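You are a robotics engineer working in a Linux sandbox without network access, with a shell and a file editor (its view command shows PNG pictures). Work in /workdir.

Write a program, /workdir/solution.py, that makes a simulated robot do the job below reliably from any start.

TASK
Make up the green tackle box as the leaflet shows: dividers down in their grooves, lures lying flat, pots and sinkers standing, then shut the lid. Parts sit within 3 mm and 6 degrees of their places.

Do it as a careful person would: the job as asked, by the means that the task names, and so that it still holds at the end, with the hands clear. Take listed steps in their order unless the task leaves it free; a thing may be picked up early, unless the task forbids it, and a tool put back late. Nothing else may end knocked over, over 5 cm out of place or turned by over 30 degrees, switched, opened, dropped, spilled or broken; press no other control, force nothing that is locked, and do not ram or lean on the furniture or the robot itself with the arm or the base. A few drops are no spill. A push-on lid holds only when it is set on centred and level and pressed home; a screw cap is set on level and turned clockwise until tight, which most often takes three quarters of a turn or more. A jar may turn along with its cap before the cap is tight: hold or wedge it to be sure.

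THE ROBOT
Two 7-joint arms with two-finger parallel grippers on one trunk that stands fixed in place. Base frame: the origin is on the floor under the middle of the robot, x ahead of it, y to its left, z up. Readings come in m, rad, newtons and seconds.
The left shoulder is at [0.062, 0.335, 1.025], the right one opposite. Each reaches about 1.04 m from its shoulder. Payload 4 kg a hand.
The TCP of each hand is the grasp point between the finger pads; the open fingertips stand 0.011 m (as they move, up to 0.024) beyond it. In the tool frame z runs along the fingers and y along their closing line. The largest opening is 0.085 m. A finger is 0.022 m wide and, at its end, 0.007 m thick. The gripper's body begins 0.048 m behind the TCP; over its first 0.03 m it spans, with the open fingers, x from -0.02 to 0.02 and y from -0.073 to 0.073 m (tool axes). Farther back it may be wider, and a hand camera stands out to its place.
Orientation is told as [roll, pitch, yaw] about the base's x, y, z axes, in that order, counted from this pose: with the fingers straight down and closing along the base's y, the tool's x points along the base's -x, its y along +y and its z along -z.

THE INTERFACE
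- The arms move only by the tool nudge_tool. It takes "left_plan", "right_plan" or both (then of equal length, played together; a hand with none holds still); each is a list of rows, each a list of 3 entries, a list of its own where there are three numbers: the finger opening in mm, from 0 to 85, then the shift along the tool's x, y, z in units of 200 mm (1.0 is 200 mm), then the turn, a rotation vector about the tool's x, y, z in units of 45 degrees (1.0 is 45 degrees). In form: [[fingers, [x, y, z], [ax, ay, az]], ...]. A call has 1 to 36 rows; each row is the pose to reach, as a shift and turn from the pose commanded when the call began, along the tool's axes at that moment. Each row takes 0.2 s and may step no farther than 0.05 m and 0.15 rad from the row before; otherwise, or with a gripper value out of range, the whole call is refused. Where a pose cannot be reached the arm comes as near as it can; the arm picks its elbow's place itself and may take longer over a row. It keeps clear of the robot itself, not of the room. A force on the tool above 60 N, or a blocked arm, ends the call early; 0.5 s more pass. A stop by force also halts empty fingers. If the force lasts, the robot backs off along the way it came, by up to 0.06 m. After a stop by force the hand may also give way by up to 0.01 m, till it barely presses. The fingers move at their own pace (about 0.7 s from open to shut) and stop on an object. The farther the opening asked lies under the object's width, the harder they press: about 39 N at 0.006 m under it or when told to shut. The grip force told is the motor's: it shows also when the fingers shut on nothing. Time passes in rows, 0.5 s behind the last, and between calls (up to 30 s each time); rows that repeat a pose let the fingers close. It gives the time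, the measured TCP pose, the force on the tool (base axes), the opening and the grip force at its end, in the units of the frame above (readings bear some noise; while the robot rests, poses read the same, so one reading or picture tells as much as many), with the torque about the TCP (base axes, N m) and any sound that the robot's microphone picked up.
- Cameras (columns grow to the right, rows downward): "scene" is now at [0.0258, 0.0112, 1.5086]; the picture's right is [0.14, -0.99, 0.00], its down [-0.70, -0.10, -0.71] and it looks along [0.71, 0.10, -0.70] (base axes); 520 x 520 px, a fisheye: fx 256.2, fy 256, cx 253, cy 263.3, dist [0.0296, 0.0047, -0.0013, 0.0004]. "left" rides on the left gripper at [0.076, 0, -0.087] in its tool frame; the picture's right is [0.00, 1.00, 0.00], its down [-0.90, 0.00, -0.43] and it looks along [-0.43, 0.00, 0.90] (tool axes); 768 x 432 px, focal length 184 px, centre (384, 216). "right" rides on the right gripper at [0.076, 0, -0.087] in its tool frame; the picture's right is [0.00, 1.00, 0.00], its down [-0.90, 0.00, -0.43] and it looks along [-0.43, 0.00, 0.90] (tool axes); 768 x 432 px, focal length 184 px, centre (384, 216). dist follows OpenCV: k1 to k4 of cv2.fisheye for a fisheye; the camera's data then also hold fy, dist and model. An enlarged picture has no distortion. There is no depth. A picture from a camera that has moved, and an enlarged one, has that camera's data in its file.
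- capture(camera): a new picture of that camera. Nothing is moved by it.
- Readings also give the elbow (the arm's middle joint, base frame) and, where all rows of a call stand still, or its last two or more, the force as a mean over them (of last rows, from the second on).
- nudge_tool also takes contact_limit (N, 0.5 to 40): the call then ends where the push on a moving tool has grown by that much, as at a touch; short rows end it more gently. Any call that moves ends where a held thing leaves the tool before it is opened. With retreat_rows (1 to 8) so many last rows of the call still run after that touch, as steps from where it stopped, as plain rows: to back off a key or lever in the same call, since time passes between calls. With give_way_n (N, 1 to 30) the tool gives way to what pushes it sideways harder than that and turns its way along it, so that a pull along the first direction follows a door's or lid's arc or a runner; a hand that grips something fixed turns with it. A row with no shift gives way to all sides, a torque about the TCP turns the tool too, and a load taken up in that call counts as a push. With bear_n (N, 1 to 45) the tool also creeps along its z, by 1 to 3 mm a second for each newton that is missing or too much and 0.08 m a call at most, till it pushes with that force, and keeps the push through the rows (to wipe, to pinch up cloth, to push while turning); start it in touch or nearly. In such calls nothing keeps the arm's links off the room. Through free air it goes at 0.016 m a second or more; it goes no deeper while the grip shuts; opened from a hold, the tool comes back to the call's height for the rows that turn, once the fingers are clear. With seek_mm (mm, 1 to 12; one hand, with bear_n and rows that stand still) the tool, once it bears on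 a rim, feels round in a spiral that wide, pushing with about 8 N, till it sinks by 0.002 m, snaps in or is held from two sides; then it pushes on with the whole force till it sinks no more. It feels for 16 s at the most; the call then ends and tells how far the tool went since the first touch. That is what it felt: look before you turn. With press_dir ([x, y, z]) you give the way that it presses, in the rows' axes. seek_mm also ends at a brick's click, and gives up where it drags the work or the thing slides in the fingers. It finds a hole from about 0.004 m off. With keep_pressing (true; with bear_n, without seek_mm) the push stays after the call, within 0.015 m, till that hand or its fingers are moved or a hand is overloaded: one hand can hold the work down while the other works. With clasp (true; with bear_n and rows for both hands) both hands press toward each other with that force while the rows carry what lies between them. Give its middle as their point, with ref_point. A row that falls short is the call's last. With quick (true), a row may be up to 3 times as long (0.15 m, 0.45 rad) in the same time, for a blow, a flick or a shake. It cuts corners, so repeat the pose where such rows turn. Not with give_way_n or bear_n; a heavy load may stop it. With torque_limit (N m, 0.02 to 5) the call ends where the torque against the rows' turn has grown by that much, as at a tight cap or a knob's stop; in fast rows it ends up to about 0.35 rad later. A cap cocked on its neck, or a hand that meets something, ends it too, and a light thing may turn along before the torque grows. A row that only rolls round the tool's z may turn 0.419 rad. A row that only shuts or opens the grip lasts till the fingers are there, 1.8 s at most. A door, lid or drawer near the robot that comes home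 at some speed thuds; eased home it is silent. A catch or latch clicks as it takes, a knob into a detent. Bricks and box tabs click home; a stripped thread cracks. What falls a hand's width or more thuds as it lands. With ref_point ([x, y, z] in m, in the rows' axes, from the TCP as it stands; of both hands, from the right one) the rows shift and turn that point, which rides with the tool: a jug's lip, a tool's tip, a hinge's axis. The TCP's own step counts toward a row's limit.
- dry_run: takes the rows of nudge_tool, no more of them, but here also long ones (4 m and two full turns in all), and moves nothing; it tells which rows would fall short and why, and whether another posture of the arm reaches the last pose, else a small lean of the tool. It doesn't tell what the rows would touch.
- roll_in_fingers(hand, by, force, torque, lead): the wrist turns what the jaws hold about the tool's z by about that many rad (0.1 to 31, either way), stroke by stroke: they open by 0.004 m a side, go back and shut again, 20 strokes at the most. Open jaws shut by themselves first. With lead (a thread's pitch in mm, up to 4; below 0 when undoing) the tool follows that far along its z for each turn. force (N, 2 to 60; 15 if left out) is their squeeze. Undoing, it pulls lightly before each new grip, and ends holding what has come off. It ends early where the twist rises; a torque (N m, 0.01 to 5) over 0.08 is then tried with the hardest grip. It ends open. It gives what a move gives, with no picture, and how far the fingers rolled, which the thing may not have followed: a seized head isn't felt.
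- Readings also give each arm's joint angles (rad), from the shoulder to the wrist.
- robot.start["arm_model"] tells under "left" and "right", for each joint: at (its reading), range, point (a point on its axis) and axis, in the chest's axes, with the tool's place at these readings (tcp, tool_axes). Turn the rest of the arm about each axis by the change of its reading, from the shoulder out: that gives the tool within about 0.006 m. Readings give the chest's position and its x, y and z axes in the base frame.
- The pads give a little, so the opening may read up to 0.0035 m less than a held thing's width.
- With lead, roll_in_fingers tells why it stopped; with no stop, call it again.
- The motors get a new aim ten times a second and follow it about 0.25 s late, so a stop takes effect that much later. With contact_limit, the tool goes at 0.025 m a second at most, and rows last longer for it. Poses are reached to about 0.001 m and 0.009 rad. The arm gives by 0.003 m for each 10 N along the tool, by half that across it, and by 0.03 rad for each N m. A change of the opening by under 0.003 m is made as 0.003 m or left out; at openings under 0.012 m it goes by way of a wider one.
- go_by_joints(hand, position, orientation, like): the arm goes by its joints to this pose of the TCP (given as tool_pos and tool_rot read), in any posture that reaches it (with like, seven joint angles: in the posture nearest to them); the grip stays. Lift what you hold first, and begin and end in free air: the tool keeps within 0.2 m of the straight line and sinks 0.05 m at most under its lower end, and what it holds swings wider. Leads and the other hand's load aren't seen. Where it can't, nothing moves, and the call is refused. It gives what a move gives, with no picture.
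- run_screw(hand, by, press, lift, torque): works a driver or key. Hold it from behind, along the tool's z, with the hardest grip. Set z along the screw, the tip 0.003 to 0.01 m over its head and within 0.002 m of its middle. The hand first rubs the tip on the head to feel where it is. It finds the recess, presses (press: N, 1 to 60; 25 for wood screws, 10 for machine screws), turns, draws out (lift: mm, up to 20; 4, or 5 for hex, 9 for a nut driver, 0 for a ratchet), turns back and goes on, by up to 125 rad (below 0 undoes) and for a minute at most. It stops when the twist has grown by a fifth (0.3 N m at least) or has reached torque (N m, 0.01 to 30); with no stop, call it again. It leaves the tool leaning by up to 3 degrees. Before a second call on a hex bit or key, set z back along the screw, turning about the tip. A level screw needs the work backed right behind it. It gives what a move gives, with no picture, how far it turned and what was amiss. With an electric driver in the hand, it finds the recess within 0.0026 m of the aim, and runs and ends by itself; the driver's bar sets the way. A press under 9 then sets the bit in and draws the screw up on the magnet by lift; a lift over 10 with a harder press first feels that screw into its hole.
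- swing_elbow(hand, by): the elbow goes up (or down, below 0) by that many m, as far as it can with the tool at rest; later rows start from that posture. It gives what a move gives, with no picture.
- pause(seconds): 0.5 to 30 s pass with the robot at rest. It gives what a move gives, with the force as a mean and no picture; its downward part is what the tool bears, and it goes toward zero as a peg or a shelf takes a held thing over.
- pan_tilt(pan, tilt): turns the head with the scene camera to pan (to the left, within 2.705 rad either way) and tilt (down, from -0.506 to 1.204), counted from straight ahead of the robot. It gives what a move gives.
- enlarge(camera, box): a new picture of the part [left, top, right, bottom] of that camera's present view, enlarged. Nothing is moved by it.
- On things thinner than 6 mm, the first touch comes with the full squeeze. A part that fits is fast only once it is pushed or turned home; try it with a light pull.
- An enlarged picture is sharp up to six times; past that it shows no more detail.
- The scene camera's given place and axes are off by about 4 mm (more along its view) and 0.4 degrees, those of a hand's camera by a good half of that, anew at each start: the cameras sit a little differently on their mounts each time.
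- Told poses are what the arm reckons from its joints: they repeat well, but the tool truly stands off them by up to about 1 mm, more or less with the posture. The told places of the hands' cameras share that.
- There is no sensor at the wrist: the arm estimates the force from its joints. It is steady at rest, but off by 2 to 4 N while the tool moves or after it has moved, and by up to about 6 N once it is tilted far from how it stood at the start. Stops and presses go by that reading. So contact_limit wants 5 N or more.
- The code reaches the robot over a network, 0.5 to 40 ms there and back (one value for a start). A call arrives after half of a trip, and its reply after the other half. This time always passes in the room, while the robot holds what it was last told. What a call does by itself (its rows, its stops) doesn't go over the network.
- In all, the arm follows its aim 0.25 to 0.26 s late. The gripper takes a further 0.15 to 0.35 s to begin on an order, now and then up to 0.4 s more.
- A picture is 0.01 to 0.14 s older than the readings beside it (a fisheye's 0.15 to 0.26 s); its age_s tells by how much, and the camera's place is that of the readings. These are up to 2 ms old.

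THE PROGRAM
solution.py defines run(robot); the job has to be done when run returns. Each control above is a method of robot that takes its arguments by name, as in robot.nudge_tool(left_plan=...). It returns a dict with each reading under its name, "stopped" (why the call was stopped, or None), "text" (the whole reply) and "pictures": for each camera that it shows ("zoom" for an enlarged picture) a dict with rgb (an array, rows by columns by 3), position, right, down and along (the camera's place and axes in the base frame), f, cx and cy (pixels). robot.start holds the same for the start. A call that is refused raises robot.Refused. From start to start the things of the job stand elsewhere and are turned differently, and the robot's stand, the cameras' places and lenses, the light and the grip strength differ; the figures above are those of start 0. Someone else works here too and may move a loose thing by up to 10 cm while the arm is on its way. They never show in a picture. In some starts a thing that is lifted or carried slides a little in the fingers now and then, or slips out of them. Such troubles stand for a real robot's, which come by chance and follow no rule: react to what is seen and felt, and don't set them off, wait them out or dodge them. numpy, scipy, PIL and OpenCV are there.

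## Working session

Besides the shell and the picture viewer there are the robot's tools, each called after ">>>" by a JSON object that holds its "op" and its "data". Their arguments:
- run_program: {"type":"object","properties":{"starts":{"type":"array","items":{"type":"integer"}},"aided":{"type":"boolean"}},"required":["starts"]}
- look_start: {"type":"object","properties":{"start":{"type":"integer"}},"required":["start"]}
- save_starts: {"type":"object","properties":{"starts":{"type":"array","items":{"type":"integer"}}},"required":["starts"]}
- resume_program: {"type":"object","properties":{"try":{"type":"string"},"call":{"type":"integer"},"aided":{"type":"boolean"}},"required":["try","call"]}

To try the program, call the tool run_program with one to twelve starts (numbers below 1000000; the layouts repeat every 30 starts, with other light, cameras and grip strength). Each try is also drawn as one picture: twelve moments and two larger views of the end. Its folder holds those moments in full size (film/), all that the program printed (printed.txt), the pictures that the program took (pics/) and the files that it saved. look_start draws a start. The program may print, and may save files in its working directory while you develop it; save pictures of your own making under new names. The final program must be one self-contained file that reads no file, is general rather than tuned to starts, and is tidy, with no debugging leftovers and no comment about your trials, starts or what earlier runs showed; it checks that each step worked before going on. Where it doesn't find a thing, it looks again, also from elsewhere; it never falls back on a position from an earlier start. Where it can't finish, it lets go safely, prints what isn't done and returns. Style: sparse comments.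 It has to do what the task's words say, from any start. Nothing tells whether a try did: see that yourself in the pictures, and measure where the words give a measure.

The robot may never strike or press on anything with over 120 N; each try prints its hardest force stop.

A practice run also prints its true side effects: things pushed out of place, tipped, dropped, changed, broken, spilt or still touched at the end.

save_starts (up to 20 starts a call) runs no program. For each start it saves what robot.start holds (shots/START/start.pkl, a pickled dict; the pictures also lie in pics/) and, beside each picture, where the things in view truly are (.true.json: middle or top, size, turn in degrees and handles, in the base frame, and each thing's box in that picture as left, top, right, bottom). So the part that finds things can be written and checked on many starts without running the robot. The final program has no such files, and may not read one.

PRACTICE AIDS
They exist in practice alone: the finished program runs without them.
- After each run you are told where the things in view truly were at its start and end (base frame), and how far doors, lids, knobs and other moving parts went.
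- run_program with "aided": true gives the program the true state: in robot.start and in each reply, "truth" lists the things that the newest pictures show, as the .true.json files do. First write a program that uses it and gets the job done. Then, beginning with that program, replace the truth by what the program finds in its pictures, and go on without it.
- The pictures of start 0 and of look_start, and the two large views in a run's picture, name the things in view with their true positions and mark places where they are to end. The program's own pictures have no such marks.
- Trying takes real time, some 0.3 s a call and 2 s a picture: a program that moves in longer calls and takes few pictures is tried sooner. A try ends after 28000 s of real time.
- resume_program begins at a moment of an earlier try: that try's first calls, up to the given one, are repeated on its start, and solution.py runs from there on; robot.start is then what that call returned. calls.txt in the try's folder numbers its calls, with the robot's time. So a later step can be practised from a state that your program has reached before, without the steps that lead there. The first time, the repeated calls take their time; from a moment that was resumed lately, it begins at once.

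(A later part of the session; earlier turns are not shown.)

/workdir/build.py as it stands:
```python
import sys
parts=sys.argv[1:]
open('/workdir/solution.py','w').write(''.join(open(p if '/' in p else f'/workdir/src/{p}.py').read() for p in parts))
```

```bash
cd /workdir; wc -l src/* exp/*; cat b.sh; cat src/a_base.py src/b_arm.py
```

```text
   132 src/a_base.py
    89 src/b_arm.py
   118 src/bb_things.py
   149 src/c_see.py
   213 src/cc_find.py
    42 src/cd_stray.py
   130 src/d_rig.py
   389 src/e_plan.py
   578 src/f_job.py
    24 exp/cal.py
   109 exp/dev.py
    32 exp/drops.py
    26 exp/hull.py
    47 exp/lid.py
    38 exp/roll.py
    28 exp/survey.py
    29 exp/x.py
  2173 total
python /workdir/build.py a_base b_arm bb_things c_see cc_find cd_stray d_rig e_plan f_job "$@"
"""Makes up the green tackle box as its leaflet shows and shuts the lid."""
import itertools
from collections import Counter, namedtuple

import cv2
import numpy as np
from scipy import ndimage
from scipy.spatial.transform import Rotation

MM = 1e-3
DEG = np.pi / 180
HANDS = ("left", "right")
X, Y, Z = np.eye(3)
DOWN = np.diag([-1.0, 1.0, -1.0])
TABLE = 0.74


# ---------------------------------------------------------------- geometry

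def turn(vector):
    return Rotation.from_rotvec(vector).as_matrix()


def pose(place=(0, 0, 0), rot=np.eye(3)):
    T = np.eye(4)
    T[:3, :3], T[:3, 3] = rot, place
    return T


def inverse(T):
    return pose(-T[:3, :3].T @ T[:3, 3], T[:3, :3].T)


def apply(T, points):
    return np.asarray(points) @ T[:3, :3].T + T[:3, 3]


def shifted(T, by):
    return pose(T[:3, 3] + by, T[:3, :3])


def flat_pose(x, y, yaw=0.0, z=TABLE):
    return pose((x, y, z), turn(Z * yaw))


def spun(T, step):
    """T turned about its own z in steps of so many degrees."""
    return T @ np.array([pose(rot=turn(Z * a * DEG)) for a in np.arange(0, 360, step)])


def yaw_of(T):
    return np.arctan2(T[1, 0], T[0, 0])


def apart(A, B):
    """Distance and angle between two poses."""
    return (np.linalg.norm(A[:3, 3] - B[:3, 3]),
            Rotation.from_matrix(A[:3, :3].T @ B[:3, :3]).magnitude())


def unit(v):
    return v / (np.linalg.norm(v, axis=-1, keepdims=True) + 1e-12)


def grid(*axes):
    return np.stack(np.meshgrid(*axes, indexing="ij"), -1).reshape(-1, len(axes))


# A block is a row of 16 numbers: centre, half sizes, axes, and the room to keep round it.

def block(x, y, z, room=0.0):
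    """A block from its extents in mm."""
    ends = np.sort(np.array([x, y, z], float), axis=1) * MM
    return np.concatenate([ends.mean(1), np.diff(ends)[:, 0] / 2, np.eye(3).ravel(), [room * MM]])


def placed(T, blocks):
    """The blocks at one pose, or at each of a stack of poses."""
    blocks = np.asarray(blocks).reshape(-1, 16)
    R, t = T[..., None, :3, :3], T[..., None, :3, 3]
    out = np.broadcast_to(blocks, T.shape[:-2] + blocks.shape).copy()
    out[..., :3] = (R @ blocks[:, :3, None])[..., 0] + t
    out[..., 6:15] = (R @ blocks[:, 6:15].reshape(-1, 3, 3)).reshape(out.shape[:-1] + (9,))
    return out


def rods(a, b, radius):
    along = unit(b - a)
    side = unit(np.cross(along, Y + 1e-3 * X))
    axes = np.stack([side, np.cross(along, side), along], -1).reshape(a.shape[:-1] + (9,))
    half = np.linalg.norm(b - a, axis=-1, keepdims=True) / 2 * Z
    return np.concatenate([(a + b) / 2, half, axes, np.full(a.shape[:-1] + (1,), radius)], -1)


def clearance(moving, fixed, enough=0.03):
    """Least gap to the fixed blocks for each set in moving (sets, blocks, 16), by separating axes."""
    gaps = np.full(len(moving), enough)
    a = moving.reshape(-1, 16)
    Rf = fixed[:, 6:15].reshape(-1, 3, 3)
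    local = (a[:, :3] @ Rf.transpose(1, 0, 2).reshape(3, -1)).reshape(len(a), -1, 3)
    local = np.abs(local - np.einsum("ni,nij->nj", fixed[:, :3], Rf)) - fixed[:, 3:6]
    bound = (np.linalg.norm(a[:, 3:6], axis=1) + a[:, 15])[:, None] + fixed[:, 15] + enough
    i, j = np.nonzero((np.maximum(local, 0) ** 2).sum(2) < bound ** 2)
    Ra = a[i, 6:15].reshape(-1, 3, 3).transpose(0, 2, 1)
    R, t = Ra @ Rf[j], (Ra @ (fixed[j, :3] - a[i, :3])[..., None])[..., 0]
    S, ha, hb = np.abs(R), a[i, 3:6], fixed[j, 3:6]
    on_a = np.abs(t) - ha - np.einsum("nij,nj->ni", S, hb)
    on_b = np.abs(np.einsum("ni,nij->nj", t, R)) - hb - np.einsum("ni,nij->nj", ha, S)
    p, q = [1, 2, 0], [2, 0, 1]
    crossed = (np.abs(t[:, q, None] * R[:, p] - t[:, p, None] * R[:, q])
               - ha[:, p, None] * S[:, q] - ha[:, q, None] * S[:, p]
               - hb[:, None, p] * S[:, :, q] - hb[:, None, q] * S[:, :, p])
    sine = np.sqrt(np.maximum(1 - R ** 2, 1e-6))
    crossed = np.where(sine > 0.05, crossed / sine, -1).reshape(-1, 9)
    gap = np.hstack([on_a, on_b, crossed]).max(1) - a[i, 15] - fixed[j, 15]
    np.minimum.at(gaps, i // moving.shape[1], gap)
    return gaps


def depths(eye, rays, blocks):
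    """Where each ray first meets a block, in lengths of that ray."""
    R = blocks[:, 6:15].reshape(-1, 3, 3)
    start = np.einsum("ni,nij->nj", eye - blocks[:, :3], R)
    step = np.einsum("pi,nij->pnj", rays, R) + 1e-12
    half = blocks[:, 3:6] + blocks[:, 15:]
    a, b = (-half - start) / step, (half - start) / step
    enter, leave = np.minimum(a, b).max(2), np.maximum(a, b).min(2)
    return np.where((enter < leave) & (enter > 0.01), enter, np.inf).min(1, initial=np.inf)


def hidden(eye, points, blocks):
    return depths(eye, points - eye, blocks) < 1 - 1.5 * MM / np.linalg.norm(points - eye, axis=1)


# ---------------------------------------------------------------- the arms

PARKED = np.array([0.0, 0.0, 0.0, 1.45, 0.0, 1.6, 0.0])


def tip_depth(opening):
    """How far the fingertips stand beyond the TCP; both in mm."""
    return float(np.interp(opening, [0, 10, 30, 50, 70, 85], [24.4, 24.3, 23.4, 20.9, 16.3, 10.7]))


def gripper(opening):
    w, tip = opening / 2, tip_depth(opening)
    out, back = (np.interp(opening, [0, 10, 30, 50, 85], at) for at in ([56, 58, 60.5, 63, 63], [64, 67, 72, 77, 88]))
    parts = []
    for s in (-1, 1):
        outer, inner = rods(np.array([[0, s * (w + 24.5), tip - 50], [0, s * (w + 7), tip - 44]]) * MM,
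                            np.array([[0, s * out, -back], [0, s * 13.2, -78]]) * MM, 6.2 * MM)
        outer[3], inner[3] = 7.5 * MM, 13.5 * MM
        parts += [block((-11, 11), (s * w, s * (w + 6.5)), (tip - 37.5, tip)),
                  block((-7.5, 7.5), (s * w, s * (w + 13)), (tip - 48, tip - 6)),
                  block((-7.5, 7.5), (s * w, s * (w + 21)), (tip - 50, tip - 34)), outer, inner]
    return np.array(parts + [
        block((-8, 8), (-out, out), (-90, -back), 6.5),
        block((-38, 38), (-42, 42), (-240, -85), 2),
        block((-20, 20), (-42, 42), (-85, -68), 2),
        block((-54, -30), (-30, 30), (-121, -78), 3),
        block((63, 97), (-16, 16), (-116, -79), 3),
        block((0, 75), (-46, 46), (-176, -123), 3)])


class Chain:
    """Kinematics of one arm, for many postures at once."""

    def __init__(self, start, hand):
        model = start["arm_model"][hand]
        axes, chest = np.array(start["chest axes"]), np.array(start["chest position"])
        self.zero, self.limits = np.array(model["at"]), np.array(model["range"])
        self.points = np.array(model["point"]) @ axes + chest
        self.axes = unit(np.array(model["axis"]) @ axes)
        self.tool = pose(np.array(model["tcp"]) @ axes + chest, (np.array(model["tool_axes"]) @ axes).T)
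        self.skews = [np.cross(np.eye(3), axis) for axis in self.axes]

    def forward(self, q):
        """Tool poses, joint points and joint axes."""
        q = np.atleast_2d(q) - self.zero
        R, t = np.tile(np.eye(3), (len(q), 1, 1)), np.zeros((len(q), 3))
        points, axes = [], []
        for K, point, axis, angle in zip(self.skews, self.points, self.axes, q.T[..., None, None]):
            points.append(R @ point + t)
            axes.append(R @ axis)
            R = R @ (np.eye(3) + np.sin(angle) * K + (1 - np.cos(angle)) * (K @ K))
            t = points[-1] - R @ point
        T = np.tile(np.eye(4), (len(q), 1, 1))
        T[:, :3, :3], T[:, :3, 3] = R, t
        return T @ self.tool, np.stack(points, 1), np.stack(axes, 1)

    def solve(self, T, swivel, guess=None):
        """Postures for the poses T with the third joint at swivel, and whether each is sound."""
        place, pointing = T[:, :3, 3], T[:, :3, 2]
        if guess is None:
            q = np.tile([0, 0.7, 0, 1.4, 0, 1.1, 0.0], (len(T), 1))
            wrist = place - 0.31 * pointing - self.points[1]
            q[:, 0] = self.axes[0, 2] * np.arctan2(wrist[:, 1], wrist[:, 0]) + 0.5 * swivel
        else:
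            q = guess.copy()
        q[:, 2] = swivel
        free = [0, 1, 3, 4, 5]
        for _ in range(14 if guess is None else 6):
            now, points, axes = self.forward(q)
            z = now[:, None, :3, 2]
            miss = np.hstack([place - now[:, :3, 3], 0.3 * np.cross(z[:, 0], pointing)])
            J = np.concatenate([np.cross(axes, now[:, None, :3, 3] - points),
                                0.3 * (axes - z * (axes * z).sum(2, keepdims=True))], 2)[:, free]
            step = np.linalg.solve(J @ J.transpose(0, 2, 1) + 1e-4 * np.eye(5), J @ miss[..., None])[..., 0]
            q[:, free] += step * np.minimum(1, 0.5 / (np.abs(step).max(1, keepdims=True) + 1e-9))
            q[:, 3] = np.maximum(q[:, 3], 0.15)
        have, want = now[:, :3, 0], T[:, :3, 0]
        q[:, 6] += np.arctan2((np.cross(have, want) * axes[:, 6]).sum(1), (have * want).sum(1))
        q[:, 6] = (q[:, 6] + np.pi) % (2 * np.pi) - np.pi
        inside = ((q > self.limits[:, 0] + 0.08) & (q < self.limits[:, 1] - 0.08)).all(1)
        return q, inside & (np.linalg.norm(miss, axis=1) < 1.5 * MM)

    def links(self, q):
        T, points, _ = self.forward(q)
        flange = T[:, :3, 3] - 0.2 * T[:, :3, 2]
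        line = np.stack([points[:, 1], points[:, 3], points[:, 5], flange], 1)
        return T, rods(line[:, :-1], line[:, 1:], 0.052)
```

```bash
cd /workdir; cat src/bb_things.py src/c_see.py
```

```text
# ---------------------------------------------------------------- the things (sizes in mm)

# A shape is a list of convex pieces: points, and the mix of colours that drops across their outline.
ANY, BRIGHT, GREEN = np.zeros(3), np.ones(3) / 3, np.array([-0.5, 1.0, 0.0])
FLOOR, RIM, ROW, PITCH = 4.0, 34.0, 29.5, 24.0
HINGE = np.array([0, 62.5, 34.5]) * MM
LID_LENGTH = 123.0


def corners(x, y, z):
    return grid(np.atleast_1d(x), np.atleast_1d(y), np.atleast_1d(z)) * MM


def lathe(profile):
    angle = np.arange(36) * 10 * DEG
    return np.vstack([np.stack([r * np.cos(angle), r * np.sin(angle), z + 0 * angle], 1) for r, z in profile]) * MM


def groove(number):
    return -120 + PITCH * number


WALLS = [((-123, 123), (-60.5, -57.5)), ((-123, 123), (57.5, 60.5)), ((-120, 120), (-1.5, 1.5)),
         ((-123, -120), (-57.5, 57.5)), ((120, 123), (-57.5, 57.5)), ((22.5, 25.5), (1.5, 57.5))]
BOX_SHAPE = [(corners(x, y, RIM), GREEN) for x, y in WALLS]
BOX_BODY = np.array([block((-123, 123), (-60, 60), (0, FLOOR))] + [block(x, y, (0, RIM)) for x, y in WALLS]
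                    + [block((groove(k) - 3.45, groove(k) + 3.45), y, (0, RIM))
                       for k in range(1, 10) for y in ((-57.5, -54.5), (-4.5, 4.5), (54.5, 57.5))])
BOX_OUTSIDE = block((-123, 123), (-61, 64), (0, RIM))
LID_FRAME = [((-123, -119), (-LID_LENGTH, -2)), ((119, 123), (-LID_LENGTH, -2)), ((-123, 123), (-LID_LENGTH, -119))]
LID_SHAPE = ([(corners(x, y, (-0.5, 2.5)), np.array([-1.0, 1.0, 0.0])) for x, y in LID_FRAME]
             + [(corners((-22, 22), (-132, -120), (-8, 3)), np.array([1.0, 0.0, -1.0]))])
LID_OPAQUE = np.array([block(x, y, (-0.5, 2.5)) for x, y in LID_FRAME] + [block((-22, 22), (-133, -118), (-9, 4))])
LID_BODY = np.array([block((-123, 123), (-LID_LENGTH, 0), (-0.5, 3), 1), block((-22, 22), (-133, -118), (-9, 4), 2)])
RACK_SLOTS = [pose((0.034 * (k - 2.5), 0, 6 * MM)) for k in range(6)]
RACK_SHAPE = [(corners((-98, 98), (-22, 22), (0, 16)), np.array([1.0, 0.0, -1.0]))]
RACK_BODY = np.array([block((-98, 98), (-22, 22), (0, 16))])
CARD_SIZE, CARD_LEAN = (420, 300), pose(rot=turn(Y * 29 * DEG))
CARD_SHAPE = [(apply(CARD_LEAN, corners(0, (-210, 210), (0, 300))), BRIGHT)]
CARD_BODY = np.vstack([placed(CARD_LEAN, block((0, 10), (-210, 210), (0, 300), 8)),
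                       block((140, 200), (-210, 210), (0, 262), 8), block((70, 140), (-210, 210), (0, 125), 8)])


class Kind:
    """One sort of part. It stands on its origin; a lure's head is at +x, a divider is thin along x."""

    def __init__(self, name, form, shape, body, width, hue=None):
        self.name, self.form, self.shape, self.width, self.hue = name, form, shape, width, hue
        self.body = np.array(body)
        self.cloud = np.vstack([cloud for cloud, _ in shape])
        self.middle = (self.cloud.min(0) + self.cloud.max(0)) / 2
        self.height = self.cloud[:, 2].max()
        self.round = form in ("pot", "sinker")
        fall, axis = {"divider": (90, 1.25), "pot": (90, 14), "sinker": (101, 7.3), "lure": (0, 0)}[form]
        tipped = turn(Y * fall * DEG)
        self.fallen = pose(Z * axis * MM - tipped @ self.middle, tipped) if fall else None


def lure(name, length, width, height, cue, hue):
    rings = lathe([(0.1, -0.5), (0.6, -0.27), (0.92, -0.04), (1, 0.17), (0.88, 0.34), (0.56, 0.46), (0.14, 0.5)])
    cloud = rings[:, [2, 0, 1]] * [length + 1.5, width / 2, height / 2] + Z * (height / 2 - 0.2) * MM
    body = [block((-length / 2, 0), (-0.42 * width, 0.42 * width), (1, height - 1)),
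            block((0, length / 2), (-width / 2, width / 2), (0.5, height))]
    return Kind(name, "lure", [(cloud, np.array(cue))], body, width, hue)


def pot(name, cue, hue):
    shape = [(lathe([(14, 19), (14, 25), (13.3, 26)]), np.array(cue)), (lathe([(12.6, 0), (13, 1), (13.2, 19), (14, 25)]), ANY)]
    return Kind(name, "pot", shape, [block((-12, 12), (-12, 12), (0.5, 26))], 28, hue)


DIVIDER = Kind("divider", "divider",
               [(corners((-1.25, 1.25), (-27.5, 27.5), 29.5), BRIGHT),
                (corners((-1.25, 1.25), (-27.5, 27.5), (0, 29.5)), ANY)]
               + [(corners((-1.25, 1.25), y, z), ANY) for y in (-27.5, 27.5) for z in (0, 29.5)],
               [block((-1.25, 1.25), (-27.5, 27.5), (0.5, 29.5))], 2.5, (25, 65))
SINKER = Kind("sinker", "sinker",
              [(lathe([(8, 0), (8, 7), (7.6, 11), (6.6, 16), (5.4, 19.5), (4.1, 22)]), ANY), (lathe([(4.1, 22)]), BRIGHT)],
              [block((-7, 7), (-7, 7), (0.5, 22))], 14)
POPPER = lure("white popper", 78, 22, 17, (1, 0, 0), None)
CRANK = lure("orange crank", 54, 24, 17, (0.8, 0, -0.5), (12, 64))
MINNOW = lure("green minnow", 78, 20, 16, (0, 0.8, -0.5), (58, 120))
RED = pot("red bead pot", (1, -1, 0), (-20, 14))
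YELLOW = pot("yellow shot pot", (0.5, 0.5, -1), (42, 68))
BLUE = pot("blue swivel pot", (-1, 0, 1), (195, 240))
KINDS = (DIVIDER, POPPER, CRANK, MINNOW, RED, YELLOW, BLUE, SINKER)

# The leaflet: kind, row (+1 at the hinge) and the groove number at the part's middle.
LEAFLET = [(DIVIDER, 1, 4), (DIVIDER, 1, 8), (DIVIDER, 1, 9), (DIVIDER, -1, 1), (DIVIDER, -1, 3), (DIVIDER, -1, 6),
           (YELLOW, 1, 5), (BLUE, 1, 7), (RED, -1, 2), (SINKER, 1, 8.5), (SINKER, 1, 9.53), (SINKER, -1, 0.47),
           (CRANK, -1, 4.5), (POPPER, -1, 8), (MINNOW, 1, 2)]


class Thing:
    """A part and its pose; it is sure once a hand's camera has seen it there."""

    def __init__(self, kind, T, quality=0.0, sure=False):
        self.kind, self.T, self.quality, self.sure = kind, T, quality, sure
        self.rolled = False

    @property
    def place(self):
        return apply(self.T, self.kind.middle)

    @property
    def upright(self):
        return self.T[2, 2] > 0.9995

    def around(self, margin):
        """The corners of a box that holds it with a margin."""
        ends = np.array([self.kind.cloud.min(0) - margin, self.kind.cloud.max(0) + margin])
        return apply(self.T, grid(*ends.T))


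def lid_pose(box, angle):
    return box @ pose(HINGE, turn(-X * angle))


# ---------------------------------------------------------------- pictures

class View:
    """A picture without distortion, and the camera that took it."""

    def __init__(self, picture, camera=None, blockers=()):
        self.rgb, self.blockers = picture["rgb"], np.reshape(blockers, (-1, 16))
        self.f, self.centre = picture["f"], np.array([picture["cx"], picture["cy"]]) - 0.5
        if camera is None:
            camera = pose(picture["position"], np.array([picture[k] for k in ("right", "down", "along")]).T)
        self.camera = camera
        self.log = cv2.GaussianBlur(np.log(self.rgb.astype(np.float32) + 12), (0, 0), 0.8)

    @property
    def eye(self):
        return self.camera[:3, 3]

    def project(self, points):
        local = (points - self.eye) @ self.camera[:3, :3]
        return self.centre + self.f * local[..., :2] / np.maximum(local[..., 2:], 1e-3)

    def inside(self, pixels, border=2):
        return ((pixels > border) & (pixels < np.array(self.rgb.shape[1::-1]) - 1 - border)).all(-1)

    def sample(self, pixels):
        return cv2.remap(self.log, pixels.astype(np.float32), None, cv2.INTER_LINEAR,
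                         borderMode=cv2.BORDER_REPLICATE)


class Map:
    """Pictures laid out flat on a level plane, in logarithmic colours; rows run along x."""

    STEP = 1.25 * MM

    def __init__(self, views, z, low=(0.12, -0.62), high=(1.0, 0.70)):
        self.low, self.z = np.array(low), z
        xs, ys = (np.arange(a, b, self.STEP) for a, b in zip(low, high))
        self.points = grid(xs, ys, [z]).reshape(len(xs), len(ys), 3)
        self.log = np.zeros(self.points.shape, np.float32)
        total = np.zeros(self.points.shape[:2], np.float32)
        for view in views:
            pixels = view.project(self.points)
            edge = np.minimum(pixels, np.array(view.rgb.shape[1::-1]) - 1 - pixels).min(2)
            weight = np.clip(edge / 30, 0, 1) ** 2
            self.log += view.sample(pixels) * weight[..., None]
            total += weight
        self.seen = total > 0.005
        self.log /= np.maximum(total, 1e-6)[..., None]

    def place(self, index):
        return self.low + np.asarray(index) * self.STEP

    def index(self, place):
        return (np.asarray(place)[..., :2] - self.low) / self.STEP


def outline(T, shape, view, blockers=(), spacing=5.0):
    """Visible points on the outlines of a shape's convex pieces, their outward normals and cues."""
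    found = []
    for cloud, cue in shape:
        points = apply(T, cloud)
        pixels = view.project(points)
        ring = cv2.convexHull(pixels.astype(np.float32), returnPoints=False)[:, 0]
        ring = np.append(ring, ring[0])
        sides = np.diff(pixels[ring], axis=0)
        length = np.concatenate([[0], np.cumsum(np.linalg.norm(sides, axis=1))])
        count = int(np.clip(length[-1] / spacing, 16, 120))
        at = np.interp((np.arange(count) + 0.5) / count * length[-1], length, np.arange(len(ring)))
        k, part = np.minimum(at.astype(int), len(sides) - 1), at[:, None] % 1
        found.append(np.hstack([points[ring[k]] * (1 - part) + points[ring[k + 1]] * part,
                                unit(sides[k, ::-1] * [1, -1]), np.tile(cue, (count, 1))]))
    found = np.vstack(found)
    found = found[view.inside(view.project(found[:, :3]))]
    own = [placed(T, DIVIDER.body)] if shape is DIVIDER.shape else []
    found = found[~hidden(view.eye, found[:, :3], np.vstack([view.blockers, *blockers, *own]))]
    return found[:, :3], found[:, 3:5], found[:, 5:]


def edge_profiles(T, sights, moves, blockers, span):
    """Edge strength across the outline, and how far each move carries each outline point (pixels)."""
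    parts = []
    for view, shape in sights:
        points, normals, cues = outline(T, shape, view, blockers)
        pixels = view.project(points)
        steps = moves[:, None, :3] + np.cross(moves[:, None, 3:], points - T[:3, 3])
        J = ((view.project(points + 1e-3 * steps) - pixels) * normals).sum(2).T * 1e3
        parts.append((view, pixels, normals, cues, J))
    J = np.vstack([part[4] for part in parts])
    if len(J) < 8:
        return None, None
    half = int(min(np.linalg.norm(J, axis=1).max() * span * 1.3, 150)) + 6
    across = np.arange(-half - 1, half + 2)
    strengths = []
    for view, pixels, normals, cues, _ in parts:
        if len(pixels):
            colours = view.sample(pixels[:, None] + normals[:, None] * across[:, None])
            drop = colours[:, :-2] - colours[:, 2:]
            strengths.append(np.where(cues.any(1)[:, None], (drop * cues[:, None]).sum(2), np.abs(drop).mean(2)))
    return np.vstack(strengths), J


def fit(T, sights, moves, blockers=()):
    """Moves T, within about one of each of the moves, until each (view, shape) of sights agrees.

    A move is a shift and a turn about T's origin. Returns the pose and the share of its outline seen.
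    """
    moves, random = np.array(moves, float), np.random.default_rng(0)
    total = np.zeros(len(moves))
    for span in (1.0, 0.25, 0, 0, 0):
        strength, J = edge_profiles(T, sights, moves, blockers, span)
        if strength is None:
            return T, 0.0
        half, rows = strength.shape[1] // 2, np.arange(len(J))
        crest = strength >= ndimage.maximum_filter1d(strength, 3)
        score = np.maximum(strength - 0.015, 0) * crest
        score = score / (score + 0.04)
        if span:
            best, radius = np.zeros((1, len(moves))), span
            pace = np.median(np.linalg.norm(J, axis=1))
            while radius == span or radius * pace > 1.5:
                near = ndimage.maximum_filter1d(score, 2 * int(max(1, radius * pace / 7)) + 1)
                tries = best[random.integers(len(best), size=1500)]
                tries += radius * random.uniform(-1, 1, tries.shape)
                lines = best[0] + np.kron(np.eye(len(moves)), np.linspace(-span, span, 61)[:, None])
                tries = np.vstack([best, tries, lines])
                columns = np.clip(np.rint(tries @ J.T).astype(int) + half, 0, 2 * half)
                value = near[rows, columns].mean(1) - 0.01 * ((total + tries) ** 2).sum(1)
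                best, radius = tries[np.argsort(-value)[:12]], radius / 2.5
            step = best[0]
        else:
            at = half - 3 + np.argmax(score[:, half - 3:half + 4] * np.hanning(13)[3:10], axis=1)
            before, here, after = (strength[rows, at + k] for k in (-1, 0, 1))
            miss = at - half + np.clip((after - before) / np.maximum(4 * here - 2 * before - 2 * after, 1e-6), -0.5, 0.5)
            weight = score[rows, at] / (1 + (miss / 1.2) ** 2)
            step = np.linalg.solve((J.T * weight) @ J + 4 * np.eye(len(moves)), (J.T * weight) @ miss - 4 * total)
        total += step
        twist = step @ moves
        T = pose(T[:3, 3] + twist[:3], turn(twist[3:]) @ T[:3, :3])
    return T, float((score[rows, at] / (1 + (miss / 2.5) ** 4)).mean())


def shifts(size, *directions):
    return [np.concatenate([d * size, np.zeros(3)]) for d in directions]


def turns(size, *axes):
    return [np.concatenate([np.zeros(3), a * size]) for a in axes]
```

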